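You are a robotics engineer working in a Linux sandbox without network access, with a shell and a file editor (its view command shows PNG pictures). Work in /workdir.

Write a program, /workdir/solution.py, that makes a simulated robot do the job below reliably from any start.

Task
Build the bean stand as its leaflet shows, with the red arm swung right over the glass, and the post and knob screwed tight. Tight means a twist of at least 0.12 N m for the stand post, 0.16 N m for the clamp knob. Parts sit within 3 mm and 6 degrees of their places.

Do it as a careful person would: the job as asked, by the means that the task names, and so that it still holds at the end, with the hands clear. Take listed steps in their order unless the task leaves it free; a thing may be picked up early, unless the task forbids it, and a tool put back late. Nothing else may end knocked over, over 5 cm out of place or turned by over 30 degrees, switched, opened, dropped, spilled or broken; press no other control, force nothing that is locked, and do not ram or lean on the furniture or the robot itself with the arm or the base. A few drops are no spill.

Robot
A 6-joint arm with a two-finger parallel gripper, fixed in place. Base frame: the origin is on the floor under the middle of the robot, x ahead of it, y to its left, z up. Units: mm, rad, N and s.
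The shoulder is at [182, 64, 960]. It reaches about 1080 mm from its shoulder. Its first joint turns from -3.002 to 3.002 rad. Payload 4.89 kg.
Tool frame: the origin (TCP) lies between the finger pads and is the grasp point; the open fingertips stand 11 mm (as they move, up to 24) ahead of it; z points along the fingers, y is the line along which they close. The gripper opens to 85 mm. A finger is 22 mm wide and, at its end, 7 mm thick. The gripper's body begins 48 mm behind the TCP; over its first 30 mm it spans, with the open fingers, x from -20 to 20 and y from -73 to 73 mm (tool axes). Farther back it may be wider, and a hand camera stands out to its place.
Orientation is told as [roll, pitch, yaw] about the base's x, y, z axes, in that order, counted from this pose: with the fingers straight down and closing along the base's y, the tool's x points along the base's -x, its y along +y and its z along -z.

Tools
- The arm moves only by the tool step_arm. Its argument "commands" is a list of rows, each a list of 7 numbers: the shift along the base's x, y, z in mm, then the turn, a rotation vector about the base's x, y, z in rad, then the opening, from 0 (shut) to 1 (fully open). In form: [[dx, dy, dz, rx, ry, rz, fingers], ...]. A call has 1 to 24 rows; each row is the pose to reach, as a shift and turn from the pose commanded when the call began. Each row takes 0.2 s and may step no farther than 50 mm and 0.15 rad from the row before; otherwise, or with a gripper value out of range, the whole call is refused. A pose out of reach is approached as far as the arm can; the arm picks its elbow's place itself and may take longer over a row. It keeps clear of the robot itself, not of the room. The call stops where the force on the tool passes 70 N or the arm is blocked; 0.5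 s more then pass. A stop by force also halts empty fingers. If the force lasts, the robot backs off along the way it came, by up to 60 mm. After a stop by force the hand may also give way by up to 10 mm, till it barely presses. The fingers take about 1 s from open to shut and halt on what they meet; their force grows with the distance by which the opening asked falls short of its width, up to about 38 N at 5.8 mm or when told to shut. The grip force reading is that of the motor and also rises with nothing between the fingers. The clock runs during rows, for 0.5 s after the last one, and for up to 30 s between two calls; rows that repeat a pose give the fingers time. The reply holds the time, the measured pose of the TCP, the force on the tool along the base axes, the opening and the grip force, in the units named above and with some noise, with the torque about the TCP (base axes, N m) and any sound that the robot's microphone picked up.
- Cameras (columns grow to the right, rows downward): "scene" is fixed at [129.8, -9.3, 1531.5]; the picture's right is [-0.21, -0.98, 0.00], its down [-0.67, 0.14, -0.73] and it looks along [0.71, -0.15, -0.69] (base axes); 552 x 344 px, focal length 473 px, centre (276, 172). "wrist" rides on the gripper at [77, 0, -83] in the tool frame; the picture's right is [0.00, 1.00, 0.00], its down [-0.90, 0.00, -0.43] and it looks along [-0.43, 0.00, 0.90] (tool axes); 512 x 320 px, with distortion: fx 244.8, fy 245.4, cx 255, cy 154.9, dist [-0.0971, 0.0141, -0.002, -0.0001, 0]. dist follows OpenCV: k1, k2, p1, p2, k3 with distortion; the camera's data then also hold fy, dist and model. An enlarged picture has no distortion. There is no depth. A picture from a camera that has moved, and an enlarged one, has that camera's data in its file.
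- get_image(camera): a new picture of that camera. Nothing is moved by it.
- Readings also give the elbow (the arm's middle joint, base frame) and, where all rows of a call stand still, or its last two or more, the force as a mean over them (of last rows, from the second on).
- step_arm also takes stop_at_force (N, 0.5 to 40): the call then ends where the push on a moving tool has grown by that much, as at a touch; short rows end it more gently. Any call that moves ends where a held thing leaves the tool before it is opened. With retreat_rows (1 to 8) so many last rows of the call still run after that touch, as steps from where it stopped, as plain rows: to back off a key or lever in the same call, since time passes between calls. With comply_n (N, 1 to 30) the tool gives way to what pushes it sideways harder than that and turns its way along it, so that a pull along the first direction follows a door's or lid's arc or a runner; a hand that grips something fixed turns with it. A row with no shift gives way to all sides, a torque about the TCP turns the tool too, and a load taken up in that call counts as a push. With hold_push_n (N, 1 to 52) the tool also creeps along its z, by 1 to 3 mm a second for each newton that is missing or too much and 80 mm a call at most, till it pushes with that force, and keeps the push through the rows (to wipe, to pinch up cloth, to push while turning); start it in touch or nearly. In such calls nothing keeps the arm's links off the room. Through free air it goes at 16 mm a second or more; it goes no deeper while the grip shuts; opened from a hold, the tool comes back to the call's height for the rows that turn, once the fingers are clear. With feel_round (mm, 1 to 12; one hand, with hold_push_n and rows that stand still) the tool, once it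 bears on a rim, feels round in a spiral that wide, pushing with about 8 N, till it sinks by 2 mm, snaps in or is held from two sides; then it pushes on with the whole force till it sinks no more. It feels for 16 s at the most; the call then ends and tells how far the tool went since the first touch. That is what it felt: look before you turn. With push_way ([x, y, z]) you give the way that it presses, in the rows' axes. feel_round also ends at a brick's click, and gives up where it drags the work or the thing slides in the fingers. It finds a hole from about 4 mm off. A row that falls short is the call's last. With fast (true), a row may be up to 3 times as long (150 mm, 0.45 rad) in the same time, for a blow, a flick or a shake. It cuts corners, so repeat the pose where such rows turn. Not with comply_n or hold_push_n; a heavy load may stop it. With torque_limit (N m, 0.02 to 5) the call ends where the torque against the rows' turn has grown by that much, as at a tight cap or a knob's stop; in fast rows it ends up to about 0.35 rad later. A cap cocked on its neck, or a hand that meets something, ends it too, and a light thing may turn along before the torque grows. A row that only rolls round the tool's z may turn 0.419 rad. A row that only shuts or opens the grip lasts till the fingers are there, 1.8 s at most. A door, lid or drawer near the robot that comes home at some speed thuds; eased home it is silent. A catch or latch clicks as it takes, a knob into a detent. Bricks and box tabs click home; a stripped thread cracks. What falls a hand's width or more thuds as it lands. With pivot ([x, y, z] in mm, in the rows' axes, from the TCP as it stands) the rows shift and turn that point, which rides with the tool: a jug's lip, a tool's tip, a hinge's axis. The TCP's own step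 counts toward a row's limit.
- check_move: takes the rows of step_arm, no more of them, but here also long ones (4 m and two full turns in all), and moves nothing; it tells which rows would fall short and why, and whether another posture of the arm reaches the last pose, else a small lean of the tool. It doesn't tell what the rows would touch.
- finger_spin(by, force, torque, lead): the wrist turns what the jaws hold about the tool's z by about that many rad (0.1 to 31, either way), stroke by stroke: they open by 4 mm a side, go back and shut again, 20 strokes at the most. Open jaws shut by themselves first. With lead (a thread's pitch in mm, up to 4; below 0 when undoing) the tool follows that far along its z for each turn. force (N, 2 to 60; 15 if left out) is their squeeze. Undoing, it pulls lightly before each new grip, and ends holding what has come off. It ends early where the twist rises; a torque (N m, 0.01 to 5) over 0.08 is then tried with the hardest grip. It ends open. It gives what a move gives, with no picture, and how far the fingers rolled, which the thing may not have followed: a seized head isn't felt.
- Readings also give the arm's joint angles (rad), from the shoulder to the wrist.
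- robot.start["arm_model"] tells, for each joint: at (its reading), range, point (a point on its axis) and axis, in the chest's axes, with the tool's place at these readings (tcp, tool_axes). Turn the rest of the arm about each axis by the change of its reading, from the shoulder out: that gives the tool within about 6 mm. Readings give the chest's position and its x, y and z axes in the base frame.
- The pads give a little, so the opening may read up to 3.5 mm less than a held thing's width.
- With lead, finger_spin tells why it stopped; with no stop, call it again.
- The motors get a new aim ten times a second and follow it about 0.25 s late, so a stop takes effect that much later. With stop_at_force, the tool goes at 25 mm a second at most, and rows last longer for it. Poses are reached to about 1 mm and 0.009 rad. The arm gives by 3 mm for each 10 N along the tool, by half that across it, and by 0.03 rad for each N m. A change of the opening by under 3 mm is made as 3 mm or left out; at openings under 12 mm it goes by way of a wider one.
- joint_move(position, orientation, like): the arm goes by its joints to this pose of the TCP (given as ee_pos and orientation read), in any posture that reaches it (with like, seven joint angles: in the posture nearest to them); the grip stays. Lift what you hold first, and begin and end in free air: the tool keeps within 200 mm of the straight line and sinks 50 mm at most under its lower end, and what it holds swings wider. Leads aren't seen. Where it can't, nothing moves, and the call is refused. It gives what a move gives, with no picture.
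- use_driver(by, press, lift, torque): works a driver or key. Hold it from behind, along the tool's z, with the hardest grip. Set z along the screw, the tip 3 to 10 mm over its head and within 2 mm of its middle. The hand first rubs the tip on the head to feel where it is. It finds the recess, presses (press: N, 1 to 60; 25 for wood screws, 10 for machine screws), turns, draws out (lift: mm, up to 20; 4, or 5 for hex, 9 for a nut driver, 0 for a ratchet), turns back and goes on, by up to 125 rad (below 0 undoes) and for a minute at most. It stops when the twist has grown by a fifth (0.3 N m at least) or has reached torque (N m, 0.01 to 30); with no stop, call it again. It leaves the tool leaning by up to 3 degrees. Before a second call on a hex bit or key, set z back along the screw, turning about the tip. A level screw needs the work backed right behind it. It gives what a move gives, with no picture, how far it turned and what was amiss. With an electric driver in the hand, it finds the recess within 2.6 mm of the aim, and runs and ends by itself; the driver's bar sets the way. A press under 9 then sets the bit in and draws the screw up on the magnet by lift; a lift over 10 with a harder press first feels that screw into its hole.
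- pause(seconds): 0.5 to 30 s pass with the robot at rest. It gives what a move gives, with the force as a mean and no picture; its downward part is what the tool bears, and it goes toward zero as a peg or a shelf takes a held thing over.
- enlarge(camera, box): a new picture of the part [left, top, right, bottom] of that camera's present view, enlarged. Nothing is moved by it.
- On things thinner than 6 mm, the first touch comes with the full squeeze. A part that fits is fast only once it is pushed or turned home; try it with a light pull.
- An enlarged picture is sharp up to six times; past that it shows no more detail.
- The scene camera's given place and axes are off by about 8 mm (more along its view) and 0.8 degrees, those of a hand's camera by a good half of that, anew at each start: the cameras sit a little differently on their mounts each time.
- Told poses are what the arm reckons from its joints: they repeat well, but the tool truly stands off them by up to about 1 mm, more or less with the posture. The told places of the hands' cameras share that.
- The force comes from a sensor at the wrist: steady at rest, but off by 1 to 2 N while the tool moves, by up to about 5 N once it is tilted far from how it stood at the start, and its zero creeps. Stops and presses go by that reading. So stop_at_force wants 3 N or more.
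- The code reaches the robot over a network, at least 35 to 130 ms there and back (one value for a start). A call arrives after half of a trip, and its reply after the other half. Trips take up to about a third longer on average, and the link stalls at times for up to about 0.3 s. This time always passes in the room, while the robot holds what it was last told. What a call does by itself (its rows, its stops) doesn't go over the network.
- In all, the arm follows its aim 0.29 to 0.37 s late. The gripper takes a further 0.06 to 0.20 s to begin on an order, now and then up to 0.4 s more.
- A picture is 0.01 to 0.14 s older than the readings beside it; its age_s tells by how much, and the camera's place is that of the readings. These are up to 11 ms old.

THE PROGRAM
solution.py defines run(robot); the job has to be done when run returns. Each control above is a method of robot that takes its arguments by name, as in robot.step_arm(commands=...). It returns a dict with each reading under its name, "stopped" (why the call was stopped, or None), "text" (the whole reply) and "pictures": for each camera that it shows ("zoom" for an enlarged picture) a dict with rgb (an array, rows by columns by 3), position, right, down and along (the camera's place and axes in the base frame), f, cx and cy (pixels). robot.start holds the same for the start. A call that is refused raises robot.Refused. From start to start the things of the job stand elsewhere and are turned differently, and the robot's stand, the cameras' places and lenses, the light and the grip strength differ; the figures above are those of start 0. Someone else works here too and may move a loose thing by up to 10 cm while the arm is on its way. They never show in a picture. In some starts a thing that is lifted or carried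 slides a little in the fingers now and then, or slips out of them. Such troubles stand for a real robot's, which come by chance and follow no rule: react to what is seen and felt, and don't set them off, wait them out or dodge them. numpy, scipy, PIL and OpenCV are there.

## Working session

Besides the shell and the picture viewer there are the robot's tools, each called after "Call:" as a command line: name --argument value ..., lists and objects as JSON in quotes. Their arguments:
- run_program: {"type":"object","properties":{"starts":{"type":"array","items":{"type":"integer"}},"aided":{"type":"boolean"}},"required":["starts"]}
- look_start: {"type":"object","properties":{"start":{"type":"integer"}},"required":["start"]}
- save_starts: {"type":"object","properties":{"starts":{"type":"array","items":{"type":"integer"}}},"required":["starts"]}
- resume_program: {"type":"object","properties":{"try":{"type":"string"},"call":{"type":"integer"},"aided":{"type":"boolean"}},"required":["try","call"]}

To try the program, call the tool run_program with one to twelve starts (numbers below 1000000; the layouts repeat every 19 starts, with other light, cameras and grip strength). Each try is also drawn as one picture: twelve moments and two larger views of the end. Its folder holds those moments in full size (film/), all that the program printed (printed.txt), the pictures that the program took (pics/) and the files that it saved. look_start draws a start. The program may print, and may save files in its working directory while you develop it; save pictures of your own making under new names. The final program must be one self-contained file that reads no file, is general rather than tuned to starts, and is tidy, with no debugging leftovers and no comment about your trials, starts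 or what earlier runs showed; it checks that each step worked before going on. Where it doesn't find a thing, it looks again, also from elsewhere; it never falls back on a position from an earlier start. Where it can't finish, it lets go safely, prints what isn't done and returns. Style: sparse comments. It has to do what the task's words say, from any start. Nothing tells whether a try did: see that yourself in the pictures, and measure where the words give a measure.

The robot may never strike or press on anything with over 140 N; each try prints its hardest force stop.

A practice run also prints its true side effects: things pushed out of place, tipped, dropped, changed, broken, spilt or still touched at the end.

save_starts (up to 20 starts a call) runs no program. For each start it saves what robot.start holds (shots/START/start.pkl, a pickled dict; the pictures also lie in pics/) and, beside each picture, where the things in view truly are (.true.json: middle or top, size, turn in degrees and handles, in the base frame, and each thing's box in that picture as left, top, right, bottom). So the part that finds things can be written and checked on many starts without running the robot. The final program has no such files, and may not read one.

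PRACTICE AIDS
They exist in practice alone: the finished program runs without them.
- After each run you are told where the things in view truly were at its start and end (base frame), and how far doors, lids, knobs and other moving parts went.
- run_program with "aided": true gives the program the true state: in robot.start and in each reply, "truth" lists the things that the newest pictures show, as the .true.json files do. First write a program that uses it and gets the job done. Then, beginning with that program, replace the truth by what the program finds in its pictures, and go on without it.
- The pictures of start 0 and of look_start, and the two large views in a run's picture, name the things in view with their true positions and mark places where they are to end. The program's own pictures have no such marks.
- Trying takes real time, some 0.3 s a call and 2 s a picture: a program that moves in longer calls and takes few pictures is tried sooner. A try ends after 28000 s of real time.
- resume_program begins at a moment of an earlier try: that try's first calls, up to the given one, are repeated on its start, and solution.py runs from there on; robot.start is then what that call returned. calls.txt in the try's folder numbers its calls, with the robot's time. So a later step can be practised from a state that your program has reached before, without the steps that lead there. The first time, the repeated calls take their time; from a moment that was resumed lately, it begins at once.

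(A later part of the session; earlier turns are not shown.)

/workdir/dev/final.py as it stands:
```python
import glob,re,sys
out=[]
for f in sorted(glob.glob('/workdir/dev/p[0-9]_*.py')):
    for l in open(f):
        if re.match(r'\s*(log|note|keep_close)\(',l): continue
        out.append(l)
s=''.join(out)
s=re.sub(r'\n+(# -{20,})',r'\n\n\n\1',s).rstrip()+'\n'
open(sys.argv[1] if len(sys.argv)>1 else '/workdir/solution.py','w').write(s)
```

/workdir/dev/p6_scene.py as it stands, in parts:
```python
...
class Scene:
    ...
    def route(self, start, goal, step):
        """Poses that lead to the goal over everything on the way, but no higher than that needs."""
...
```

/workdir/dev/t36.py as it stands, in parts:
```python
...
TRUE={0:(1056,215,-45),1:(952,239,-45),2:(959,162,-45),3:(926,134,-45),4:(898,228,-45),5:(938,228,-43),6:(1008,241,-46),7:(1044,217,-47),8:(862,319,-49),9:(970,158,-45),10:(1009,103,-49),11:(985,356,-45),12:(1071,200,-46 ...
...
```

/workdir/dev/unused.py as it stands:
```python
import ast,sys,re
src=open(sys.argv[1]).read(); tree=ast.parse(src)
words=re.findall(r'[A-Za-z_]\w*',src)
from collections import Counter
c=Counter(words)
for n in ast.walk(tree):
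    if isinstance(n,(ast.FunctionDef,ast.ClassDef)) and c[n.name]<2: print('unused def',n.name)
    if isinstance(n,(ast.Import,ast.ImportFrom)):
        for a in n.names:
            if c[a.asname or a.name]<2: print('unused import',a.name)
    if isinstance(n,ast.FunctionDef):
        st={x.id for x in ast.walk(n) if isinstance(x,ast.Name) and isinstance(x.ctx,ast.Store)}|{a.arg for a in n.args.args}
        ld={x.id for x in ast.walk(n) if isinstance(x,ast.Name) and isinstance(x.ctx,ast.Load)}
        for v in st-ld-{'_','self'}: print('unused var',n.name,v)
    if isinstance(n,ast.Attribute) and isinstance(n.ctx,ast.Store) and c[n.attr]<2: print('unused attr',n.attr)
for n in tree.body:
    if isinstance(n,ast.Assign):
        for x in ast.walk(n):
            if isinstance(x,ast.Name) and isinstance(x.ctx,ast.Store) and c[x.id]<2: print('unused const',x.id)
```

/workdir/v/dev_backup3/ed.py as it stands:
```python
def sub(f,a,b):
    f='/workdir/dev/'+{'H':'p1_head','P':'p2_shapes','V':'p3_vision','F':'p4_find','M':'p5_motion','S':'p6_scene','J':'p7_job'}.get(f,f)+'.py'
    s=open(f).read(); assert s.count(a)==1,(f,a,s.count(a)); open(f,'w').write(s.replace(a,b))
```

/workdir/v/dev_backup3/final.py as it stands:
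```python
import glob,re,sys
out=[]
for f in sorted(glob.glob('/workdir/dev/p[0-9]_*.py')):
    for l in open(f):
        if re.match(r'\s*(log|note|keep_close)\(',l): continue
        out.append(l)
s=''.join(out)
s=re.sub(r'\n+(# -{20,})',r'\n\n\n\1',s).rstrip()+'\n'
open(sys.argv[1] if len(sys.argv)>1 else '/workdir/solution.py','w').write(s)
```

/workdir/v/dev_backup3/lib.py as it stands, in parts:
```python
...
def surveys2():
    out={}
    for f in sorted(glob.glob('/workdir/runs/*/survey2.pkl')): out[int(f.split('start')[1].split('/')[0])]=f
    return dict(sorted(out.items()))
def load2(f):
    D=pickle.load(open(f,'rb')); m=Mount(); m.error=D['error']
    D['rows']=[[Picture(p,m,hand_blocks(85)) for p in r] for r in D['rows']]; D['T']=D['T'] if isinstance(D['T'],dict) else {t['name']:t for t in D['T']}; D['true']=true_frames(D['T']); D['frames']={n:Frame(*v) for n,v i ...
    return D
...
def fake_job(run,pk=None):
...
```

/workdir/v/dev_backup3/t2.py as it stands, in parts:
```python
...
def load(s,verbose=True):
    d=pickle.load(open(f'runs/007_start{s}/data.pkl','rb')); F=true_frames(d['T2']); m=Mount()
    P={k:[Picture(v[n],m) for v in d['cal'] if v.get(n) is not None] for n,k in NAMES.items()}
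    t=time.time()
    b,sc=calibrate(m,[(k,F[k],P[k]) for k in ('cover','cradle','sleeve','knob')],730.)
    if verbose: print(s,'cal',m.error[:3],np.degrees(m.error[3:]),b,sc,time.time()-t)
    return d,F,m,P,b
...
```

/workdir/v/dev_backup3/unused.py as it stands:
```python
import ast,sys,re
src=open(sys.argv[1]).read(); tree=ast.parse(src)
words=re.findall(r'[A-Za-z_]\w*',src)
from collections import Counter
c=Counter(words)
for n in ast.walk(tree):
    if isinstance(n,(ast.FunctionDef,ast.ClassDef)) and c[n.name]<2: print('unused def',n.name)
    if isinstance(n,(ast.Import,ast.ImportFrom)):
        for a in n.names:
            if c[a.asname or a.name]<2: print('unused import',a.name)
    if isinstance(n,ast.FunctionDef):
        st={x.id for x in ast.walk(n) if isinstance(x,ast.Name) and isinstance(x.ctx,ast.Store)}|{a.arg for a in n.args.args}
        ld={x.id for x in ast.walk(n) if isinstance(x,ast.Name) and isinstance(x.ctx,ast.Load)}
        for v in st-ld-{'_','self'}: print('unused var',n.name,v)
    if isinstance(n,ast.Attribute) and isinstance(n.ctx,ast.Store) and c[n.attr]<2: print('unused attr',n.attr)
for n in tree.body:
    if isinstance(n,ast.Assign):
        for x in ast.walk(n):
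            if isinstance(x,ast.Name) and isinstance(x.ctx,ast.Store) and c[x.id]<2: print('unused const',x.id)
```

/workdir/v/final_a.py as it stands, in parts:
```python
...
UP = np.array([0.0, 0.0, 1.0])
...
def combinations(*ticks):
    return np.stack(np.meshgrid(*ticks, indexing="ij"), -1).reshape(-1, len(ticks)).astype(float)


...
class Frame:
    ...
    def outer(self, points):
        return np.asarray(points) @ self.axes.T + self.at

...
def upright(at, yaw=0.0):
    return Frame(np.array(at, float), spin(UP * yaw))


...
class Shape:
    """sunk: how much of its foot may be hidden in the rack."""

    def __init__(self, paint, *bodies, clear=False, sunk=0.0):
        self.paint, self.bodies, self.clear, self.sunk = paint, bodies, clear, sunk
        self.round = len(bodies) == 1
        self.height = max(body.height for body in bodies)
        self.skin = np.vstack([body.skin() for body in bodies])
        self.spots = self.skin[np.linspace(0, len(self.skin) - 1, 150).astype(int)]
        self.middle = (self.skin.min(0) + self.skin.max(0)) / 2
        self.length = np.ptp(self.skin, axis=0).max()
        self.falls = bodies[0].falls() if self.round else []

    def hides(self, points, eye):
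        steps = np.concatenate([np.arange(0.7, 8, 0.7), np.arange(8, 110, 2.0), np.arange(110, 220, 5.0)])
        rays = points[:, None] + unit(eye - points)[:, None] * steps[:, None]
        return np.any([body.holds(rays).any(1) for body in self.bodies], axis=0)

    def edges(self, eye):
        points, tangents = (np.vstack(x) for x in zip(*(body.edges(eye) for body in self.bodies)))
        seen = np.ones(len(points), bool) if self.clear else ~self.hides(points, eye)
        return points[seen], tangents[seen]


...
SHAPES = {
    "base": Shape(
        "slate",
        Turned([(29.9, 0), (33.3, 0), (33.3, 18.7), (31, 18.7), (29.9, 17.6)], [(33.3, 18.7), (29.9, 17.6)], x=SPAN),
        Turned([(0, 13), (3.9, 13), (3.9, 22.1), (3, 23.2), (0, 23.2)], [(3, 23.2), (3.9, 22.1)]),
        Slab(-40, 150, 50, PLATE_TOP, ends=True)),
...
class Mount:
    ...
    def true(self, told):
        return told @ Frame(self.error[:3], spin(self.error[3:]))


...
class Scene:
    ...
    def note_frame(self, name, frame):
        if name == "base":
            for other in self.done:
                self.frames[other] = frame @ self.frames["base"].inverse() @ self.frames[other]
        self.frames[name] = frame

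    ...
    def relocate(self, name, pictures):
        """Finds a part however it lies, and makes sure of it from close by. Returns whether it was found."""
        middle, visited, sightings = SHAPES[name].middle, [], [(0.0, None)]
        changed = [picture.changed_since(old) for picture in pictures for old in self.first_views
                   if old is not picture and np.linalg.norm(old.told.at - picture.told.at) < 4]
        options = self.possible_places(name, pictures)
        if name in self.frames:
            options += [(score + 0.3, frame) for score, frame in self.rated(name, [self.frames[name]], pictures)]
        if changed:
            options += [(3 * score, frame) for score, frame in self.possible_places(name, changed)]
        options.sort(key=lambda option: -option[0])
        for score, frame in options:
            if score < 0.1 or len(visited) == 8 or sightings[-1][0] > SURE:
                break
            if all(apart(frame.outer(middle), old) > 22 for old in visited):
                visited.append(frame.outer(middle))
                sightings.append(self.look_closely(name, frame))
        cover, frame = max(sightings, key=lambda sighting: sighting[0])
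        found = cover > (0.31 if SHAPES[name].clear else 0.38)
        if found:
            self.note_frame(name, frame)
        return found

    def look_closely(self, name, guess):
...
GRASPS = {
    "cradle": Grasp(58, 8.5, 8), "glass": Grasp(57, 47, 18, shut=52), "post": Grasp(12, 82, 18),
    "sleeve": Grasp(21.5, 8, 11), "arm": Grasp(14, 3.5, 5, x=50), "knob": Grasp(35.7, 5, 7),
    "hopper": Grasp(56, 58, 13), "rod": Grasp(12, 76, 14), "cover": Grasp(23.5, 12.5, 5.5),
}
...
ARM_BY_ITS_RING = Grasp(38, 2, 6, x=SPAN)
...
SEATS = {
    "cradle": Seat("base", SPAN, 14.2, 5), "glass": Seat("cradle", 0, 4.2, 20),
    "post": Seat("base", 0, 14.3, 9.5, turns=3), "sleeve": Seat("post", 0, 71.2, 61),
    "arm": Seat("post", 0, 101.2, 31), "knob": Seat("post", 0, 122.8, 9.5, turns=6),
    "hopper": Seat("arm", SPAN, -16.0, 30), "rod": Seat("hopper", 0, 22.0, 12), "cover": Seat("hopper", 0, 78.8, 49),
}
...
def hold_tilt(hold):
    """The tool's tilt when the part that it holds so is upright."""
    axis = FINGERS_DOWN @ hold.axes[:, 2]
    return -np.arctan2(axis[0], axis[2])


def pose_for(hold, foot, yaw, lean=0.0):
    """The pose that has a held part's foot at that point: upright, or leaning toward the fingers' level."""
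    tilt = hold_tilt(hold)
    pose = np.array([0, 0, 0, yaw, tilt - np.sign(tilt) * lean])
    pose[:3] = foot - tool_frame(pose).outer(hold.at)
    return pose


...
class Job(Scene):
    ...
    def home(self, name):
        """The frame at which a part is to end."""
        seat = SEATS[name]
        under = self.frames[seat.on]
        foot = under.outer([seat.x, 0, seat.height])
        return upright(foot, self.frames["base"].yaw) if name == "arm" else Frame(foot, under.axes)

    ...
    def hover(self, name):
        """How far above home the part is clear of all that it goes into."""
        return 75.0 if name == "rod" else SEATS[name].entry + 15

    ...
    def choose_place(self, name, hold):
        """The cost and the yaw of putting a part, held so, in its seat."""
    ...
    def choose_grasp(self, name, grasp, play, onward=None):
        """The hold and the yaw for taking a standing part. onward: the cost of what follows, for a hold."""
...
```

```bash
cd /workdir && cat dev/p5_motion.py; cat dev/ed.py; cat dev/lib.py; cat dev/t36.py; cat dev/sum.sh
```

```text
# ---------------------------------------------------------------- the arm and the room

class Linkage:
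    """The arm's reach, from its model."""

    def __init__(self, start):
        model = start["arm_model"]
        point = np.array(model["point"]) + start["chest position"]
        axis = np.array(model["axis"])
        tcp = np.array(model["tcp"]) + start["chest position"]

        def gap(i, j):
            return np.linalg.norm(np.cross(point[j] - point[i], axis[i]))

        self.pivot = np.array([*point[0][:2], point[1][2]])
        self.length = gap(1, 3) + gap(3, 4)
        self.sideways = (point[6] - point[0]) @ axis[1]
        self.wrist = abs((point[6] - point[4]) @ axis[5])
        self.hand = abs((tcp - point[5]) @ axis[6])
        self.roll_limit = min(np.abs(model["range"][6]))

    def bearing(self, point):
        """The first joint's angle with the wrist over that point."""
        out = np.asarray(point)[:2] - self.pivot[:2]
        return np.arctan2(out[1], out[0]) - np.arcsin(min(self.sideways / np.hypot(*out), 1.0))

    def spare(self, pose):
        """The length left before the elbow is straight; below zero the pose is not to be had."""
        tool = tool_frame(pose)
        centre = tool.outer([0, 0, -self.hand])
        bearing = self.bearing(centre)
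        across = heading(bearing + np.pi / 2)
        link = unit(np.cross(across, tool.axes[:, 2]))
        out = centre + self.wrist * link - self.pivot
        stretch = np.linalg.norm(out - (out @ across) * across)
        roll = np.arctan2(np.cross(across, tool.axes[:, 1]) @ tool.axes[:, 2], across @ tool.axes[:, 1])
        roll = bearing - pose[3] + wrap(roll - bearing + pose[3])
        if abs(roll) > self.roll_limit - 0.1 or stretch < 0.4 * self.length:
            return -1.0
        return self.length - 3.0 - stretch

    def drawn_in(self, pose, by):
        return pose - [*(unit(pose[:2] - self.pivot[:2]) * by), 0, 0, 0]

    def within_reach(self, pose):
        """The pose, drawn in toward the robot as far as the reach demands."""
        for _ in range(4):
            spare = self.spare(pose)
            if spare >= 0:
                break
            pose = self.drawn_in(pose, 0.5 - 1.1 * spare)
        return pose


def hand_points(opening):
    """Points on the outside of the gripper, its camera and the wrist, in tool axes."""
    half, tip = opening / 2, tip_reach(opening)
    boxes = [(-20, 20, 0, 72, -100, -60), (-20, 20, 0, 45, -60, -48),
             (-20, 20, half, min(half + 42, 75), -60, tip - 55), (-16, 16, half, half + 31, tip - 55, tip - 38),
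             (-11, 11, half, half + 14, tip - 38, tip - 7), (-11, 11, half, half + 7, tip - 7, tip),
             (64, 104, 0, 23, -122, -85), (38, 64, 0, 15, -130, -108), (-58, -34, 0, 19, -125, -84)]
    points = [circle(radius, z) for radius, z in ((38, -100), (40, -140), (42, -180), (60, -200), (60, -290))]
    for box in boxes:
        ticks = [np.linspace(a, b, int((b - a) / 9) + 2) for a, b in np.reshape(box, (3, 2))]
        block = np.stack(np.meshgrid(*ticks, indexing="ij"), -1)
        outer = np.ones(block.shape[:3], bool)
        outer[1:-1, 1:-1, :-1] = False
        points += [block[outer], block[outer] * [1, -1, 1]]
    return np.vstack(points)


class Relief:
    """The height of whatever stands on the bench, grown by several margins."""

    CELL, CORNER, CELLS = 2.0, np.array([100.0, -800.0]), (600, 800)
    MARGINS = (0, 3, 6, 10, 15, 22)

    def __init__(self, tops, bench):
        self.bench = bench
        height = np.full(self.CELLS, -1e3, np.float32)
        np.maximum.at(height, self.cells(tops), tops[:, 2])
        self.grown = []
        for margin in self.MARGINS:
            size = 2 * int(np.ceil(margin / self.CELL)) + 3
            disc = cv2.getStructuringElement(cv2.MORPH_ELLIPSE, (size, size))
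            self.grown.append(np.maximum(cv2.dilate(height, disc) + 0.7 * margin, bench + 1))

    def cells(self, points):
        index = np.round((points[:, :2] - self.CORNER) / self.CELL).astype(int)
        return tuple(np.clip(index, 0, np.array(self.CELLS) - 1).T)

    def clearance(self, points):
        """The widest margin that all the points keep; below zero, they would strike something."""
        cells = self.cells(points)
        room = -1
        for margin, grown in zip(self.MARGINS, self.grown):
            if np.any(points[:, 2] < grown[cells]):
                break
            room = margin
        return room

    def crowding(self, points):
        """The share, over all margins, of the points that do not keep them."""
        return np.mean([points[:, 2] < grown[self.cells(points)] for grown in self.grown])

    def rise(self, points):
        """How far the points have to be raised to keep the widest margin."""
        return float(np.max(np.maximum(self.grown[-1][self.cells(points)], self.bench + 12) - points[:, 2]))


class Hand:
    """Moves the tool through absolute poses, and keeps track of the pose that was commanded."""

    def __init__(self, robot):
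        self.robot, self.linkage = robot, Linkage(robot.start)
        self.reading = robot.start
        self.order = self.opening / FULL_OPENING
        self.pose = np.zeros(5)
        self.adopt()

    @property
    def opening(self):
        return min(float(self.reading["grip_width"]), FULL_OPENING)

    @property
    def measured(self):
        turn = Rotation.from_euler("xyz", self.reading["orientation"]).as_matrix()
        return Frame(np.array(self.reading["ee_pos"], float), turn @ FINGERS_DOWN)

    def adopt(self):
        """Takes the measured pose for the commanded one."""
        self.aim = self.measured
        _, tilt, yaw = self.reading["orientation"]
        joints = self.reading["joint angles"]
        near = joints[0] - joints[-1]
        self.pose = np.array([*self.aim.at, near + wrap(yaw - near), tilt])

    def follow(self, poses, **options):
        """Runs through the poses, one to a row. Returns whether the last was reached unhindered."""
        for first in range(0, len(poses), 22):
            part = poses[first:first + 22]
            rows = []
            for pose in part:
                frame = tool_frame(pose)
                turn = Rotation.from_matrix(frame.axes @ self.aim.axes.T).as_rotvec()
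                rows.append([*map(float, frame.at - self.aim.at), *map(float, turn), float(self.order)])
            self.reading = self.robot.step_arm(commands=rows, **options)
            self.pose, self.aim = np.array(part[-1]), tool_frame(part[-1])
            text = self.reading["text"]
            if self.reading["stopped"] or "stopped in row" in text or "out of reach" in text:
                self.adopt()
                if "left the tool" in text:
                    raise Dropped("the part slipped out of the fingers")
                return False
        return True

    def line(self, start, end, step, turn=0.125):
        """Poses from start to end, eased at both ends and at most step mm and turn rad apart."""
        way = np.asarray(end, float) - start
        rows = max(np.linalg.norm(way[:3]) / step, np.hypot(*way[3:]) / turn)
        count = int(np.ceil(rows + 1.5)) if rows > 1 else 1
        pace = np.minimum(np.minimum(np.arange(1, count + 1), np.arange(count, 0, -1)) / 2, 1.0)
        pace = pace if pace.sum() >= rows else np.ones(count)
        return list(start + np.outer(np.cumsum(pace) / pace.sum(), way))

    def go(self, *stops, step=40.0, **options):
        poses = [self.pose]
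        for stop in stops:
            if not np.allclose(poses[-1], stop, atol=1e-3):
                poses += self.line(poses[-1], stop, step)
        return self.follow(poses[1:] + poses[-1:], **options)

    def raised(self, height):
        return self.pose + [0, 0, height, 0, 0]

    def climb(self, height):
        """Goes straight up to that height, as far as the reach lets it."""
        top = self.raised(max(height - self.pose[2], 0))
        self.follow([self.linkage.within_reach(pose) for pose in self.line(self.pose, top, 25.0)])

    def grip(self, opening):
        self.order = float(np.clip(opening / FULL_OPENING, 0, 1))
        self.follow([self.pose] * 3)

def sub(f,a,b):
    f='/workdir/dev/'+{'H':'p1_head','P':'p2_shapes','V':'p3_vision','F':'p4_find','M':'p5_motion','S':'p6_scene','J':'p7_job'}.get(f,f)+'.py'
    s=open(f).read(); assert s.count(a)==1,(f,a,s.count(a)); open(f,'w').write(s.replace(a,b))
import glob,pickle,sys,time,re,traceback
import numpy as np
np.set_printoptions(precision=2,suppress=True,linewidth=200)
for _f in sorted(glob.glob('/workdir/dev/p[0-9]_*.py')): exec(compile(open(_f).read(),_f,'exec'))
NAMES={'stand base':'base','glass cradle':'cradle','measuring glass':'glass','spacer sleeve':'sleeve','swing arm':'arm','bean hopper':'hopper','stopper rod':'rod','hopper cover':'cover','stand post':'post','clamp knob':'knob'}
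def true_frames(T):
    out={}
    for n,k in NAMES.items():
        if n not in T: continue
        t=T[n]; yaw=np.radians(t['yaw']); p=np.array([*t['centre'][:2],t['foot_top_z'][0]])
        if k=='base': p=p-55*heading(yaw)
        if k=='arm': p=p-53*heading(yaw)
        out[k]=upright(p,yaw)
    return out
def draw(pic,shape,frame,s=2,col=(0,255,0),im=None,others=()):
    if im is None: im=cv2.resize((255*(pic.rgb/255)**0.8).astype('u1'),None,fx=s,fy=s,interpolation=cv2.INTER_CUBIC)
    p,uv,n=outline(pic,shape,frame,others)
    for u in uv: cv2.circle(im,tuple(np.round(((u+.5)*s-.5)*16).astype(int)),16,col,-1,cv2.LINE_AA,4)
    return im
def grid(ims,n,fn,size=None):
    size=size or ims[0].shape[1::-1]
    ims=[cv2.resize(x,size,interpolation=cv2.INTER_AREA) for x in ims]
    while len(ims)%n: ims.append(ims[0]*0)
    cv2.imwrite(fn,np.vstack([np.hstack(ims[j:j+n]) for j in range(0,len(ims),n)])[...,::-1])
import json,os
def saved(run,mount,opening=85):
    out=[]
    for f in sorted(glob.glob(f'/workdir/runs/{run}/pics/*_zoom.json')+glob.glob(f'/workdir/runs/{run}/pics/*_wrist.json')):
        d=json.load(open(f)); d['rgb']=cv2.imread(f[:-4]+'png')[...,::-1]; out.append(Picture(d,mount,opening)); out[-1].file=os.path.basename(f)
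    return out
def noted(run,i,m,opening):
    P=[p for p in saved(run,m,opening) if 'zoom' in p.file]
    ref=cv2.resize(cv2.imread(glob.glob(f'/workdir/runs/{run}/n{i:03d}_*.jpg')[0]),(64,40),interpolation=cv2.INTER_AREA)[...,::-1].astype(float)
    return min(P,key=lambda p:np.abs(cv2.resize(255*(p.rgb/255)**.8,(64,40),interpolation=cv2.INTER_AREA)-ref).mean())
def mount_of(run):
    for fn in ('log.txt','printed.txt'):
        if os.path.exists(f'/workdir/runs/{run}/{fn}'):
            for l in open(f'/workdir/runs/{run}/{fn}'):
                if l.startswith('calibrated'):
                    v=[float(x) for x in re.findall(r'-?\d+\.\d*',l)[:6]]; m=Mount(); m.error=np.r_[v[:3],np.radians(v[3:])]; return m
def surveys():
    out={}
    for f in sorted(glob.glob('/workdir/runs/*/survey.pkl')):
        s=int(f.split('start')[1].split('/')[0]); out[s]=f
    return dict(sorted(out.items()))
def load_survey(f,calibrated=False):
    D=pickle.load(open(f,'rb')); run=f.split('/')[-2]
    m=(mount_of(run) if calibrated else None) or Mount()
    T={}
    for t in D['T']: T.setdefault(t['name'],t)
    return [[Picture(p,m) for p in pair] for pair in D['pairs']],true_frames(T),T,D['pivot']
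def surveys2():
    out={}
    for f in sorted(glob.glob('/workdir/runs/*/survey2.pkl')): out[int(f.split('start')[1].split('/')[0])]=f
    return dict(sorted(out.items()))
def load2(f):
    D=pickle.load(open(f,'rb')); m=Mount(); m.error=D['error']
    D['rows']=[[Picture(p,m,hand_blocks(85)) for p in r] for r in D['rows']]; D['T']=D['T'] if isinstance(D['T'],dict) else {t['name']:t for t in D['T']}; D['true']=true_frames(D['T']); D['frames']={n:Frame(*v) for n,v in D['frames'].items()}
    return D
def relief_image(D,fix=None):
    fix=D['fixtures'] if fix is None else fix
    H=np.zeros((400,500),np.float32); c=np.clip(((fix[:,:2]-[400,-450])/2).astype(int),0,[399,499]); np.maximum.at(H,tuple(c.T),fix[:,2]-D['bench'])
    H=cv2.dilate(H,np.ones((2,2)))
    im=cv2.applyColorMap(np.clip(H*2,0,255).astype('u1'),cv2.COLORMAP_TURBO)[...,::-1].copy(); im[H==0]=0
    for n,f in D['frames'].items():
        c=np.clip(((f.outer(SHAPES[n].skin)[:,:2]-[400,-450])/2).astype(int),0,[399,499]); im[tuple(c.T)]=im[tuple(c.T)]//2+110
    return im[::-1,::-1]

def log(*a): print(*a)
def fake_job(run,pk=None):
    pk=pk or sorted(glob.glob(f'/workdir/runs/{run}/again*.pkl'),key=os.path.getmtime)[-1]
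    D=load2(pk if '/' in pk else f'/workdir/runs/{run}/{pk}.pkl')
    class R: start=pickle.load(open('/workdir/shots/0/start.pkl','rb'))
    J=Job(R); J.linkage.pivot=D['pivot']; J.frames=D['frames']; J.done=D['done']; J.bench=D['bench']; J.white=D['white']; J.fixtures=D['fixtures']; J.mount.error=D['error']
    A=load2(f'/workdir/runs/{run}/survey2.pkl')
    places=np.array([f.at[:2] for f in A['frames'].values()])
    spots=combinations(*(np.arange(low, high, 20) for low, high in zip(places.min(0), places.max(0))), J.bench)
    J.free_spots=spots[Delaunay(places).find_simplex(spots[:, :2]) >= 0]
    return J,D
exec(open('/workdir/dev/lib.py').read())
P=pickle.load(open('v/boardpts.pkl','rb'))
TRUE={0:(1056,215,-45),1:(952,239,-45),2:(959,162,-45),3:(926,134,-45),4:(898,228,-45),5:(938,228,-43),6:(1008,241,-46),7:(1044,217,-47),8:(862,319,-49),9:(970,158,-45),10:(1009,103,-49),11:(985,356,-45),12:(1071,200,-46),13:(1092,250,-45),14:(950,183,-45),15:(950,179,-45),16:(985,215,-45),17:(950,179,-45)}
def img(fix):
    H=np.zeros((400,400),np.float32); c=np.clip(((fix[:,:2]-[400,-400])/3).astype(int),0,399); np.maximum.at(H,tuple(c.T),fix[:,2]-730)
    im=cv2.applyColorMap(np.clip(H*0.85,0,255).astype('u1'),cv2.COLORMAP_TURBO)[...,::-1].copy(); im[H==0]=0
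    return im
ims=[]
for (s,t),p in sorted(P.items()):
    if t!=-0.75: continue
    b=boards(p,730.)
    x,y,a=TRUE[s]; F=upright([x,y,730],np.radians(a))
    q=F.inner(b); q=q[(np.abs(q[:,0])<235)&(np.abs(q[:,1])<200)]
    foot=q[q[:,2]<8]; mid=q[np.abs(q[:,2]-200)<4]
    print(s,len(b),'width',q[:,0].min().round(),q[:,0].max().round(),'top',q[:,2].max().round(),'foot',np.percentile(foot[:,1],[0,50,100]).round(),'at200',np.percentile(mid[:,1],[0,50,100]).round())
    im=img(np.vstack([b,p]))
    c=((F.outer([[-210,-96,0],[210,-96,0],[210,96,0],[-210,96,0]])[:,:2]-[400,-400])/3)[:,::-1].astype(np.int32); cv2.polylines(im,[c],True,(255,255,255),1)
    ims.append(cv2.putText(im[::-1,::-1].copy(),f'{s}',(4,20),0,0.7,(255,255,255),1))
grid(ims,4,'v/a.png')
for d in /workdir/runs/$1*; do echo "== $d"; grep -E "${2:-inserted [a-z]* [123]|STOP|SOUND|MOVED|DROPPED|RETRY|Trouble|Error}" $d/log.txt | cut -c1-${3:-260}; done; date
```

```bash
cd /workdir && python3 - <<'E'
exec(open('dev/ed.py').read())
sub('P','''    """sunk: how much of its foot may be hidden in the rack."""

    def __init__(self, paint, *bodies, clear=False, sunk=0.0):
        self.paint, self.bodies, self.clear, self.sunk = paint, bodies, clear, sunk
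''','''    """sunk: how much of its foot may be hidden in the rack. likely, sure: the shares of its outline that show it."""

    def __init__(self, paint, *bodies, clear=False, sunk=0.0):
        self.paint, self.bodies, self.clear, self.sunk = paint, bodies, clear, sunk
        self.likely, self.sure = (0.31, 0.42) if clear else (0.38, 0.5)
''')
sub('S','''        found = cover > (0.31 if SHAPES[name].clear else 0.38)
        if found:
            self.note_frame(name, frame)
        return found
''','''        if cover > shape.likely:
            self.note_frame(name, frame)
        return cover > shape.likely
''')
E
sed -n 278,340p dev/p7_job.py; cat dev/debug.py | head -120; ls runs/*/survey2.pkl | wc -l; diff <(python3 dev/final.py /tmp/f.py; cat /tmp/f.py) v/final_a.py
```

```text
    def close_on(self, name, grasp, hold):
        self.hand.grip(grasp.shut)
        log("gripped", name, self.hand.measured.inner(self.frames[name].at) - hold.at, self.hand.opening, self.hand.reading["gripper_force"], self.hand.pose[3:])
        if abs(self.hand.opening - grasp.width + 0.8) > 3:
            raise Trouble(f"the fingers missed the {name}")
        self.held, self.hold, self.grasp = name, hold, grasp

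    def pick_standing(self, name, play):
        """Takes a part such that it can be put in as it is held, or else such that it can be put down."""
        ways = []
        if SEATS[name].on in ("base", *self.done):
            ways.append((GRASPS[name], lambda hold: self.choose_place(name, hold)[0]))
        for grasp in [GRASPS[name]] + [ARM_BY_ITS_HUB, ARM_BY_ITS_RING] * (name == "arm"):
            ways.append((grasp, lambda hold, width=grasp.width: self.choose_spot(name, hold, width, 0.0)[0]))
        for grasp, onward in ways:
            with suppress(NoWay):
                hold, yaw = self.choose_grasp(name, grasp, play, onward)
                self.straddle(name, hold, yaw, grasp.width + play)
                return self.close_on(name, grasp, hold)
        raise NoWay(f"no way to take the {name}")

    def pick_fallen(self, name, play):
        grasp, hold, goal = self.choose_fallen_grasp(name, play)
        self.hand.grip(grasp.width + play)
        self.travel(goal + [0, 0, 70, 0, 0])
        self.come_down(name, goal)
        self.close_on(name, grasp, hold)

    def pick(self, name):
        """Takes a part with the fingers opened wide, or narrowly if room is short. Returns whether there was a way."""
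        for play in (22, 10):
            with suppress(NoWay):
                (self.pick_standing if stands(self.frames[name]) else self.pick_fallen)(name, play)
                return True
        return False

    def pick_neighbour(self, name):
        """Takes a loose part that is in the way of this one. Returns whether there was one to take."""
        skin = cKDTree(self.frames[name].outer(SHAPES[name].skin))
        gaps = {other: skin.query(self.frames[other].outer(SHAPES[other].spots))[0].min()
                for other in SEATS if other not in (name, *self.done)}
        return any(self.pick(other) for other in sorted(gaps, key=gaps.get) if gaps[other] < 35)

    def drag_clear(self, name):
        """Draws a low part that is hemmed in toward free room, under the shut fingertips."""
        hand, shape, frame, relief = self.hand, SHAPES[name], self.frames[name], self.relief([name])
        skin, middle, points, options = frame.outer(shape.skin), frame.outer(shape.middle), hand_points(0), []
        top = np.array([*middle[:2], skin[apart(skin, middle) < 12, 2].max() + tip_reach(0)])
        for way, turn in combinations(np.arange(16) * np.pi / 8, np.arange(-5, 6) * 0.5):
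            shifts = np.outer([0, 15, 30, 45], heading(way))
            poses = [np.array([*top + shift, self.linkage.bearing(top) + turn, 0]) for shift in shifts]
            crowding = sum(relief.crowding(frame.outer(shape.spots) + shift) for shift in shifts)
            options.append((self.pose_cost(relief, poses, points, 60) + 200 * crowding, poses[0], shifts[-1]))
        if not cheapest(options) or stands(frame) and shape.height > 60:
            raise NoWay(f"no way to take the {name}")
        _, pose, shift = cheapest(options)
        hand.grip(0)
        self.travel(pose + [0, 0, 60, 0, 0])
        hand.go(pose + [0, 0, 10, 0, 0], pose - [0, 0, 5, 0, 0], step=5, stop_at_force=4)
        log("dragging", name, hand.pose - pose, shift, hand.reading["contact_force"])
        hand.go(hand.pose + [*shift, 0, 0], step=5, stop_at_force=10)
        self.frames[name] = Frame(frame.at + 0.7 * (hand.pose - pose)[:3] * [1, 1, 0], frame.axes)
        hand.climb(hand.pose[2] + 60)

import pickle, time, traceback
np.set_printoptions(precision=2, suppress=True, linewidth=200)
_N = [0]
def log(*a):
    with open('log.txt', 'a') as f:
        print(*[round(float(x), 2) if isinstance(x, (float, np.floating)) else x for x in a], file=f)
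def note(kind, name, pic, shape, frame, share, others, *more):
    _N[0] += 1
    log(f"  [{_N[0]}]", kind, name, frame.at, share, *more)
    im = cv2.resize((255 * (pic.rgb / 255) ** 0.8).astype('u1'), None, fx=1.5, fy=1.5, interpolation=cv2.INTER_CUBIC)
    for u in outline(pic, shape, frame, others)[1]:
        cv2.circle(im, tuple(np.round(((u + .5) * 1.5 - .5) * 16).astype(int)), 16, (0, 255, 0), -1, cv2.LINE_AA, 4)
    cv2.putText(im, f"{_N[0]} {kind} {name} {share:.2f}", (5, 25), 0, 0.9, (255, 0, 255), 2)
    cv2.imwrite(f"n{_N[0]:03d}_{kind}_{name}.jpg", im[..., ::-1])
NAMES={'stand base':'base','glass cradle':'cradle','measuring glass':'glass','spacer sleeve':'sleeve','swing arm':'arm','bean hopper':'hopper','stopper rod':'rod','hopper cover':'cover','stand post':'post','clamp knob':'knob'}
def true_frames(T):
    out={}
    for t in T:
        k=NAMES.get(t['name'])
        if not k: continue
        yaw=np.radians(t['yaw']); p=np.array([*t['centre'][:2],t['foot_top_z'][0]])
        if k=='base': p=p-55*heading(yaw)
        if k=='arm': p=p-53*heading(yaw)
        out[k]=upright(p,yaw)
    return out
def true_yaws(robot):
    if not _TRUTH: return ''
    d = {NAMES.get(t['name']): t for t in robot.get_image(camera='wrist').get('truth', [])}
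    return {n: d[n]['yaw'] for n in ('base', 'post', 'arm', 'knob') if n in d}
def true_middle(name):
    return [(t['centre'], t.get('size'), t['foot_top_z']) for t in _TRUTH.values() if NAMES.get(t['name']) == name]
def keep_close(job, name, frames, pictures):
    pickle.dump(dict(name=name, frames=[(f.at, f.axes) for f in frames], pictures=[(p.data, p.blocks) for p in pictures], error=job.mount.error, white=job.white, bench=job.bench,
                     known={n: (f.at, f.axes) for n, f in job.frames.items()}, truth=true_middle(name)), open(f'close{_N[0]:03d}.pkl', 'wb'))
_fix = Scene.note_fixtures
_S = [0]
def _kept(job, rows):
    _fix(job, rows); _S[0] += 1
    pickle.dump(dict(rows=[[p.data for p in r] for r in rows], T=list(_TRUTH.values()), pivot=job.linkage.pivot, error=job.mount.error, bench=job.bench, white=job.white, done=job.done,
                     frames={n: (f.at, f.axes) for n, f in job.frames.items()}, fixtures=job.fixtures), open('survey2.pkl' if _S[0] < 3 else f'again{_S[0]}.pkl', 'wb'))
Scene.note_fixtures = _kept
_TRUTH = {}
def off_truth(name, frame):
    T = true_frames(_TRUTH.values())
    if name not in T: return frame.at
    return np.r_[frame.at - T[name].at, np.degrees(wrap(frame.yaw - T[name].yaw)) * (name in ('base', 'arm'))]
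_init = Picture.__init__
def _keep(self, data, *a):
    _init(self, data, *a); self.data = data
Picture.__init__ = _keep
STD = 't,ee_pos,orientation,contact_force,moment,grip_width,gripper_force,joint angles,elbow,chest position,chest axes,mean force'.split(',')
class Spy:
    def __init__(self, robot): self.r = robot; self.n = 0
    def __getattr__(self, k):
        v = getattr(self.r, k)
        if k in ('start', 'Refused'): return v
        def call(**kw):
            out = v(**kw); self.n += 1
            for t in out.get('truth') or []:
                old = _TRUTH.get(t['name'])
                if old and np.linalg.norm(np.subtract(old['centre'], t['centre'])) > 20 and k == 'get_image': log("TRUTH MOVED", t['name'], old['centre'], t['centre'], self.n)
                _TRUTH[t['name']] = t
            if out.get('stopped') and 'as much as was asked' not in out['stopped'] and 'it sank' not in out['stopped']:
                log("STOP", self.n, k, out.get('t'), out.get('ee_pos'), out['stopped'][:170])
            with open('texts.txt', 'a') as f:
                print(self.n, k, out.get('t'), out.get('ee_pos'), out.get('contact_force'), out.get('grip_width'), {a: b for a, b in kw.items() if a != 'commands'}, [l for l in out['text'].splitlines() if l.split(':')[0] not in STD and not l.startswith(('joints allow', 'stops so')) and k not in ('enlarge', 'get_image')], file=f)
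            snd = [l for l in out['text'].splitlines() if 'sound' in l or 'heard' in l]
            if snd: log("SOUND", self.n, k, out.get('t'), snd)
            return out
        return call
def true_offsets(robot):
    if not _TRUTH: return ''
    T = robot.get_image(camera='scene').get('truth', [])
    d = {NAMES.get(t['name']): t for t in T}
    if 'base' not in d: return ''
    b = true_frames(T)['base']
    return {n: b.inner(np.array([*d[n]['centre'][:2], 0.]))[:2].round(1).tolist() for n in ('cradle', 'post', 'arm', 'hopper', 'rod', 'cover') if n in d}, [d[n]['yaw'] for n in ('base', 'post', 'arm', 'knob') if n in d]
41
212c212
<     """sunk: how much of its foot may be hidden in the rack. likely, sure: the shares of its outline that show it."""
---
>     """sunk: how much of its foot may be hidden in the rack."""
216d215
<         self.likely, self.sure = (0.31, 0.42) if clear else (0.38, 0.5)
819,839c818,826
< def boards(points, bench):
<     """Points all over, and behind, the leaning boards whose printed parts are among these points."""
<     tall, filled = points[points[:, 2] > bench + 110], [np.empty((0, 3))]
<     cells = tuple(np.clip(np.round(tall[:, :2] / 15).astype(int) + 100, 0, 249).T)
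<     taken = np.zeros((250, 250), bool)
<     taken[cells] = True
<     groups = ndimage.label(taken, np.ones((3, 3)))[0][cells]
<     for group in np.flatnonzero(np.bincount(groups) > 200):
<         own = flat = tall[groups == group]
<         for _ in range(3):
<             normal = np.linalg.eigh(np.cov(flat.T))[1][:, 0]
<             off = np.abs((own - flat.mean(0)) @ normal)
<             flat = own[off <= np.percentile(off, 85)]
<         uphill = unit(UP - normal * normal[2])
<         board = Frame(flat.mean(0), np.array([np.cross(uphill, normal), uphill, normal]).T)
<         (left, _, _), (right, top, _) = np.percentile(board.inner(own), [0.2, 99.8], axis=0)
<         foot = (bench - board.at[2]) / max(uphill[2], 0.5)
<         face = board.outer(combinations(np.arange(left - 15, right + 15, 3), np.arange(foot, top + 250, 5), 0))
<         face[:, 2] = np.minimum(face[:, 2], own[:, 2].max() + 20)
<         filled.append(face)
<     return np.vstack(filled)
---
> def slope_beyond(points):
>     """More points up the plane on which these lie: a leaning leaflet rises past what the pictures show of it."""
>     chosen = points
>     for _ in range(3):
>         normal = np.linalg.eigh(np.cov(chosen.T))[1][:, 0]
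>         off = np.abs((points - chosen.mean(0)) @ normal)
>         chosen = points[off <= max(np.percentile(off, 70), 25)]
>     uphill = unit(UP - normal * normal[2])
>     return np.vstack([chosen + uphill * distance for distance in np.arange(20, 260, 20)])
1029a1017
> SURE = 0.5  # the share of a part's edges that leaves no doubt of it
1054c1042
<         self.first_views, self.far_views = [], []
---
>         self.first_views = []
1208c1196
<     def view_from(self, radius, azimuth, tilt=0.0):
---
>     def view_from(self, radius, azimuth):
1210c1198
<         pose = self.linkage.within_reach(np.array([*at[:2], self.survey_height, azimuth, tilt]))
---
>         pose = self.linkage.within_reach(np.array([*at[:2], self.survey_height, azimuth, 0.0]))
1277c1265
<         shape, visited, sightings = SHAPES[name], [], [(0.0, None)]
---
>         middle, visited, sightings = SHAPES[name].middle, [], [(0.0, None)]
1287c1275
<             if score < 0.1 or len(visited) == 8 or sightings[-1][0] > shape.sure:
---
>             if score < 0.1 or len(visited) == 8 or sightings[-1][0] > SURE:
1289,1290c1277,1278
<             if all(apart(frame.outer(shape.middle), old) > 22 for old in visited):
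<                 visited.append(frame.outer(shape.middle))
---
>             if all(apart(frame.outer(middle), old) > 22 for old in visited):
>                 visited.append(frame.outer(middle))
1293c1281,1282
<         if cover > shape.likely:
---
>         found = cover > (0.31 if SHAPES[name].clear else 0.38)
>         if found:
1295c1284
<         return cover > shape.likely
---
>         return found
1309c1298
<         if not fits or fits[0][0] < shape.sure:
---
>         if not fits or fits[0][0] < SURE:
1329,1332c1318,1322
<         near, far = (surfaces(views, self.skins(), 4.5) for views in (rows, [self.far_views]))
<         near = near[(near[:, 2] > self.bench + 14) & (near[:, 2] < self.survey_height - 50)]
<         near = near[cKDTree(near).query(near, 8)[0][:, -1] < 6]
<         self.fixtures = np.vstack([near, boards(far[far[:, 2] < self.survey_height - 50], self.bench)])
---
>         points = surfaces(rows, self.skins(), 4.5)
>         points = points[(points[:, 2] > self.bench + 14) & (points[:, 2] < self.survey_height - 50)]
>         points = points[cKDTree(points).query(points, 8)[0][:, -1] < 6]
>         tall = points[points[:, 2] > self.bench + 110]
>         self.fixtures = np.vstack([points, slope_beyond(tall)]) if len(tall) > 300 else points
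1372d1361
<         self.far_views = [self.view_from(600, azimuth, tilt=-0.75) for azimuth in np.linspace(-0.85, 0.85, 12)]
```

```bash
cd /workdir && cat > dev/t37.py <<'E'
exec(open('/workdir/dev/lib.py').read())
def log(*a): pass
import sys
done=set()
files={}
for s,f in surveys2().items(): files[s%19]=f
print(sorted(files))
for lay,f in sorted(files.items()):
    if lay%2!=int(sys.argv[1]): continue
    run=f.split('/')[-2]
    try: J,D=fake_job(run,'survey2')
    except Exception as e:
        D=load2(f); print(lay,run,'ERR',repr(e)); continue
    tj=json.load(open(glob.glob(f'/workdir/shots/{lay}/**/*scene*.true.json',recursive=True)[0])) if glob.glob(f'/workdir/shots/{lay}/**/*scene*.true.json',recursive=True) else None
    tj=tj if isinstance(tj,list) else (tj or {}).get('things',tj)
    L=[t for t in tj if 'leaflet' in t['name'] and t['foot_top_z'][1]>900]
    if not L: print(lay,'no leaflet',[t['name'] for t in tj]); continue
    t=L[0]; F=upright([*t['centre'][:2],J.bench],np.radians(t['yaw']))
    g=combinations(np.arange(-228,229,3),np.arange(0,560,5))
    face=F.outer(np.c_[g[:,0],-96-8+g[:,1]*0.5,np.minimum(g[:,1]*0.866,285)])
    res={}
    for mode in ('old','new'):
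        J,D=fake_job(run,'survey2')
        if mode=='new': J.fixtures=np.vstack([J.fixtures,face])
        J.done=[]; out=[]
        for name in SEATS:
            try:
                hold,yaw=J.choose_grasp(name,GRASPS[name],22,lambda h:J.choose_place(name,h)[0])
                c,py=J.choose_place(name,hold)
                a=pose_for(hold,J.frames[name].at,yaw); J.held,J.hold=name,hold
                b=pose_for(hold,J.home(name).at+UP*J.hover(name),py)
                J.hand.reading=dict(J.hand.reading,grip_width=GRASPS[name].width)
                n=len(J.route(a,b,32))
                out.append(f'{name[:3]} t{hold_tilt(hold):.2f} c{c:.0f}')
            except Trouble as e:
                out.append(f'{name[:3]} !!{type(e).__name__}')
            J.held=None; J.frames[name]=J.home(name); J.done.append(name)
            if name=='knob':
                try: J.choose_grasp('arm',ARM_BY_ITS_RING,18)
                except Trouble: out.append('ring!!')
        res[mode]=out
    print(lay,run,[(a,b) for a,b in zip(res['old'],res['new']) if a!=b or '!!' in a],flush=True)
E
ls shots | tr '\n' ' '; ls shots/0 shots/0/*; (timeout 560 python3 dev/t37.py 0 > v/t37a.txt 2>&1 & timeout 560 python3 dev/t37.py 1 > v/t37b.txt 2>&1; wait); cat v/t37a.txt v/t37b.txt
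```

```text
0 1 10 11 12 13 14 15 16 17 18 2 3 4 5 6 7 8 88 9 shots/0/start.pkl

shots/0:
pics
start.pkl

shots/0/pics:
000_scene.json
000_scene.png
000_scene.true.json
000_wrist.json
000_wrist.png
000_wrist.true.json
[0, 1, 2, 3, 4, 5, 6, 7, 8, 9, 10, 11, 12, 13, 14, 15, 16, 17, 18]
0 no leaflet ['stand base', 'glass cradle', 'measuring glass', 'spacer sleeve', 'swing arm', 'bean hopper', 'stopper rod', 'hopper cover', 'stand post', 'clamp knob']
2 no leaflet ['stand base', 'glass cradle', 'measuring glass', 'spacer sleeve', 'swing arm', 'bean hopper', 'stopper rod', 'hopper cover', 'stand post', 'clamp knob', 'green bulb adapter', 'blue bulb adapter', 'blue bulb', 'red bulb', 'yellow bulb adapter', 'dome night light']
4 no leaflet ['stand base', 'glass cradle', 'measuring glass', 'spacer sleeve', 'swing arm', 'bean hopper', 'stopper rod', 'hopper cover', 'stand post', 'clamp knob', 'blue bulb adapter', 'green bulb adapter', 'red bulb', 'blue bulb', 'dome night light']
6 no leaflet ['stand base', 'glass cradle', 'measuring glass', 'spacer sleeve', 'swing arm', 'bean hopper', 'stopper rod', 'hopper cover', 'stand post', 'clamp knob', 'blue bulb', 'red bulb', 'green bulb adapter', 'blue bulb adapter', 'yellow bulb adapter', 'dome night light']
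8 no leaflet ['stand base', 'glass cradle', 'measuring glass', 'spacer sleeve', 'swing arm', 'bean hopper', 'stopper rod', 'hopper cover', 'stand post', 'clamp knob', 'blue bulb adapter', 'green bulb adapter']
10 no leaflet ['stand base', 'glass cradle', 'measuring glass', 'spacer sleeve', 'swing arm', 'bean hopper', 'stopper rod', 'hopper cover', 'stand post', 'clamp knob', 'blue bulb adapter', 'green bulb adapter', 'red bulb', 'blue bulb', 'dome night light', 'yellow bulb adapter']
12 no leaflet ['stand base', 'glass cradle', 'measuring glass', 'spacer sleeve', 'swing arm', 'bean hopper', 'stopper rod', 'hopper cover', 'stand post', 'clamp knob', 'red bulb', 'dome night light', 'blue bulb', 'yellow bulb adapter', 'blue bulb adapter', 'green bulb adapter']
14 no leaflet ['stand base', 'glass cradle', 'measuring glass', 'spacer sleeve', 'swing arm', 'bean hopper', 'stopper rod', 'hopper cover', 'stand post', 'clamp knob', 'blue bulb adapter', 'red bulb', 'green bulb adapter', 'blue bulb', 'dome night light', 'yellow bulb adapter']
16 no leaflet ['stand base', 'glass cradle', 'measuring glass', 'spacer sleeve', 'swing arm', 'bean hopper', 'stopper rod', 'hopper cover', 'stand post', 'clamp knob', 'blue bulb adapter', 'green bulb adapter', 'red bulb', 'blue bulb', 'dome night light', 'yellow bulb adapter']
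18 no leaflet ['stand base', 'glass cradle', 'measuring glass', 'spacer sleeve', 'swing arm', 'bean hopper', 'stopper rod', 'hopper cover', 'stand post', 'clamp knob']
[0, 1, 2, 3, 4, 5, 6, 7, 8, 9, 10, 11, 12, 13, 14, 15, 16, 17, 18]
1 no leaflet ['stand base', 'glass cradle', 'measuring glass', 'spacer sleeve', 'swing arm', 'bean hopper', 'stopper rod', 'hopper cover', 'stand post', 'clamp knob', 'green bulb adapter', 'blue bulb adapter', 'blue bulb', 'red bulb', 'yellow bulb adapter', 'dome night light']
3 no leaflet ['stand base', 'glass cradle', 'measuring glass', 'spacer sleeve', 'swing arm', 'bean hopper', 'stopper rod', 'hopper cover', 'stand post', 'clamp knob']
5 no leaflet ['stand base', 'glass cradle', 'measuring glass', 'spacer sleeve', 'swing arm', 'bean hopper', 'stopper rod', 'hopper cover', 'stand post', 'clamp knob', 'blue bulb adapter', 'green bulb adapter', 'red bulb', 'blue bulb', 'yellow bulb adapter']
7 no leaflet ['stand base', 'glass cradle', 'measuring glass', 'spacer sleeve', 'swing arm', 'bean hopper', 'stopper rod', 'hopper cover', 'stand post', 'clamp knob']
9 no leaflet ['stand base', 'glass cradle', 'measuring glass', 'spacer sleeve', 'swing arm', 'bean hopper', 'stopper rod', 'hopper cover', 'stand post', 'clamp knob', 'blue bulb adapter', 'green bulb adapter', 'red bulb']
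11 no leaflet ['stand base', 'glass cradle', 'measuring glass', 'spacer sleeve', 'swing arm', 'bean hopper', 'stopper rod', 'hopper cover', 'stand post', 'clamp knob', 'blue bulb adapter', 'red bulb', 'dome night light', 'green bulb adapter', 'blue bulb', 'yellow bulb adapter']
13 no leaflet ['stand base', 'glass cradle', 'measuring glass', 'spacer sleeve', 'swing arm', 'bean hopper', 'stopper rod', 'hopper cover', 'stand post', 'clamp knob', 'dome night light', 'yellow bulb adapter', 'red bulb', 'blue bulb', 'blue bulb adapter', 'green bulb adapter']
15 no leaflet ['stand base', 'glass cradle', 'measuring glass', 'spacer sleeve', 'swing arm', 'bean hopper', 'stopper rod', 'hopper cover', 'stand post', 'clamp knob']
17 046_start74 []
```

```bash
cd /workdir && python3 - <<'E'
s=open('dev/t37.py').read()
a=s.index("    tj=json.load"); b=s.index("    g=combinations")
s=s[:a]+"""    if lay not in TRUE: continue
    x,y,a=TRUE[lay]; F=upright([x,y,J.bench],np.radians(a))
"""+s[b:]
s=s.replace("import sys\n","import sys\n"+[l for l in open('dev/t36.py') if l.startswith('TRUE=')][0])
open('dev/t37.py','w').write(s)
E
(timeout 560 python3 dev/t37.py 0 > v/t37a.txt 2>&1 & timeout 560 python3 dev/t37.py 1 > v/t37b.txt 2>&1; wait); cat v/t37a.txt v/t37b.txt
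```

```text
[0, 1, 2, 3, 4, 5, 6, 7, 8, 9, 10, 11, 12, 13, 14, 15, 16, 17, 18]
0 046_start76 []
2 033_start59 []
4 040_start61 []
6 040_start63 []
8 041_start65 []
10 041_start67 []
12 054_start88 []
Traceback (most recent call last):
  File "/workdir/dev/t37.py", line 26, in <module>
    hold,yaw=J.choose_grasp(name,GRASPS[name],22,lambda h:J.choose_place(name,h)[0])
             ~~~~~~~~~~~~~~^^^^^^^^^^^^^^^^^^^^^^^^^^^^^^^^^^^^^^^^^^^^^^^^^^^^^^^^^
  File "/workdir/dev/p7_job.py", line 181, in choose_grasp
    frame, relief = self.frames[name], self.relief([name])
                    ~~~~~~~~~~~^^^^^^
KeyError: 'post'
[0, 1, 2, 3, 4, 5, 6, 7, 8, 9, 10, 11, 12, 13, 14, 15, 16, 17, 18]
1 033_start58 []
Traceback (most recent call last):
  File "/workdir/dev/t37.py", line 26, in <module>
    hold,yaw=J.choose_grasp(name,GRASPS[name],22,lambda h:J.choose_place(name,h)[0])
             ~~~~~~~~~~~~~~^^^^^^^^^^^^^^^^^^^^^^^^^^^^^^^^^^^^^^^^^^^^^^^^^^^^^^^^^
  File "/workdir/dev/p7_job.py", line 193, in choose_grasp
    cost += taking + (onward(hold) if onward else 0)
                      ~~~~~~^^^^^^
  File "/workdir/dev/t37.py", line 26, in <lambda>
    hold,yaw=J.choose_grasp(name,GRASPS[name],22,lambda h:J.choose_place(name,h)[0])
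                                                          ~~~~~~~~~~~~~~^^^^^^^^
  File "/workdir/dev/p7_job.py", line 144, in choose_place
    seat, home = SEATS[name], self.home(name)
                              ~~~~~~~~~^^^^^^
  File "/workdir/dev/p7_job.py", line 93, in home
    under = self.frames[seat.on]
            ~~~~~~~~~~~^^^^^^^^^
KeyError: 'base'
```

```bash
cd /workdir && python3 - <<'E'
s=open('dev/t37.py').read()
s=s.replace("for s,f in surveys2().items(): files[s%19]=f","""for s,f in surveys2().items():
    D=pickle.load(open(f,'rb'))
    if len(D['frames'])==10 and not D['done']: files[s%19]=f""")
open('dev/t37.py','w').write(s)
E
(timeout 560 python3 dev/t37.py 0 > v/t37a.txt 2>&1 & timeout 560 python3 dev/t37.py 1 > v/t37b.txt 2>&1; wait); cat v/t37a.txt v/t37b.txt
```

```text
Traceback (most recent call last):
  File "/workdir/dev/t37.py", line 9, in <module>
    if len(D['frames'])==10 and not D['done']: files[s%19]=f
                                    ~^^^^^^^^
KeyError: 'done'
Traceback (most recent call last):
  File "/workdir/dev/t37.py", line 9, in <module>
    if len(D['frames'])==10 and not D['done']: files[s%19]=f
                                    ~^^^^^^^^
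KeyError: 'done'
```

```bash
cd /workdir && sed -i "s/and not D\['done'\]/and not D.get('done')/" dev/t37.py && sed -i "s/J.done=D\['done'\]/J.done=D.get('done',[])/" dev/lib.py
(timeout 560 python3 dev/t37.py 0 > v/t37a.txt 2>&1 & timeout 560 python3 dev/t37.py 1 > v/t37b.txt 2>&1; wait); cat v/t37a.txt v/t37b.txt
```

```text
[0, 1, 2, 3, 4, 5, 6, 7, 8, 9, 10, 11, 12, 13, 14, 15, 16, 17, 18]
0 046_start76 []
2 033_start59 []
4 040_start61 []
6 040_start63 []
8 041_start65 []
10 041_start67 []
12 054_start88 []
14 026_start33 []
16 046_start73 []
[0, 1, 2, 3, 4, 5, 6, 7, 8, 9, 10, 11, 12, 13, 14, 15, 16, 17, 18]
1 033_start58 []
3 030_start41 []
5 040_start62 []
7 040_start64 []
9 041_start66 []
11 041_start68 []
13 045_start70 []
15 045_start72 []
17 046_start74 []
```

```bash
cd /workdir && python3 dev/final.py && python3 -m py_compile solution.py && awk 'length>120' solution.py; python3 dev/unused.py solution.py; cp solution.py v/final_b.py; mkdir -p v/dev_backup6 && cp dev/p*.py v/dev_backup6/; wc -l solution.py
```

```text
unused def __matmul__
unused var edges eye
2021 solution.py
```

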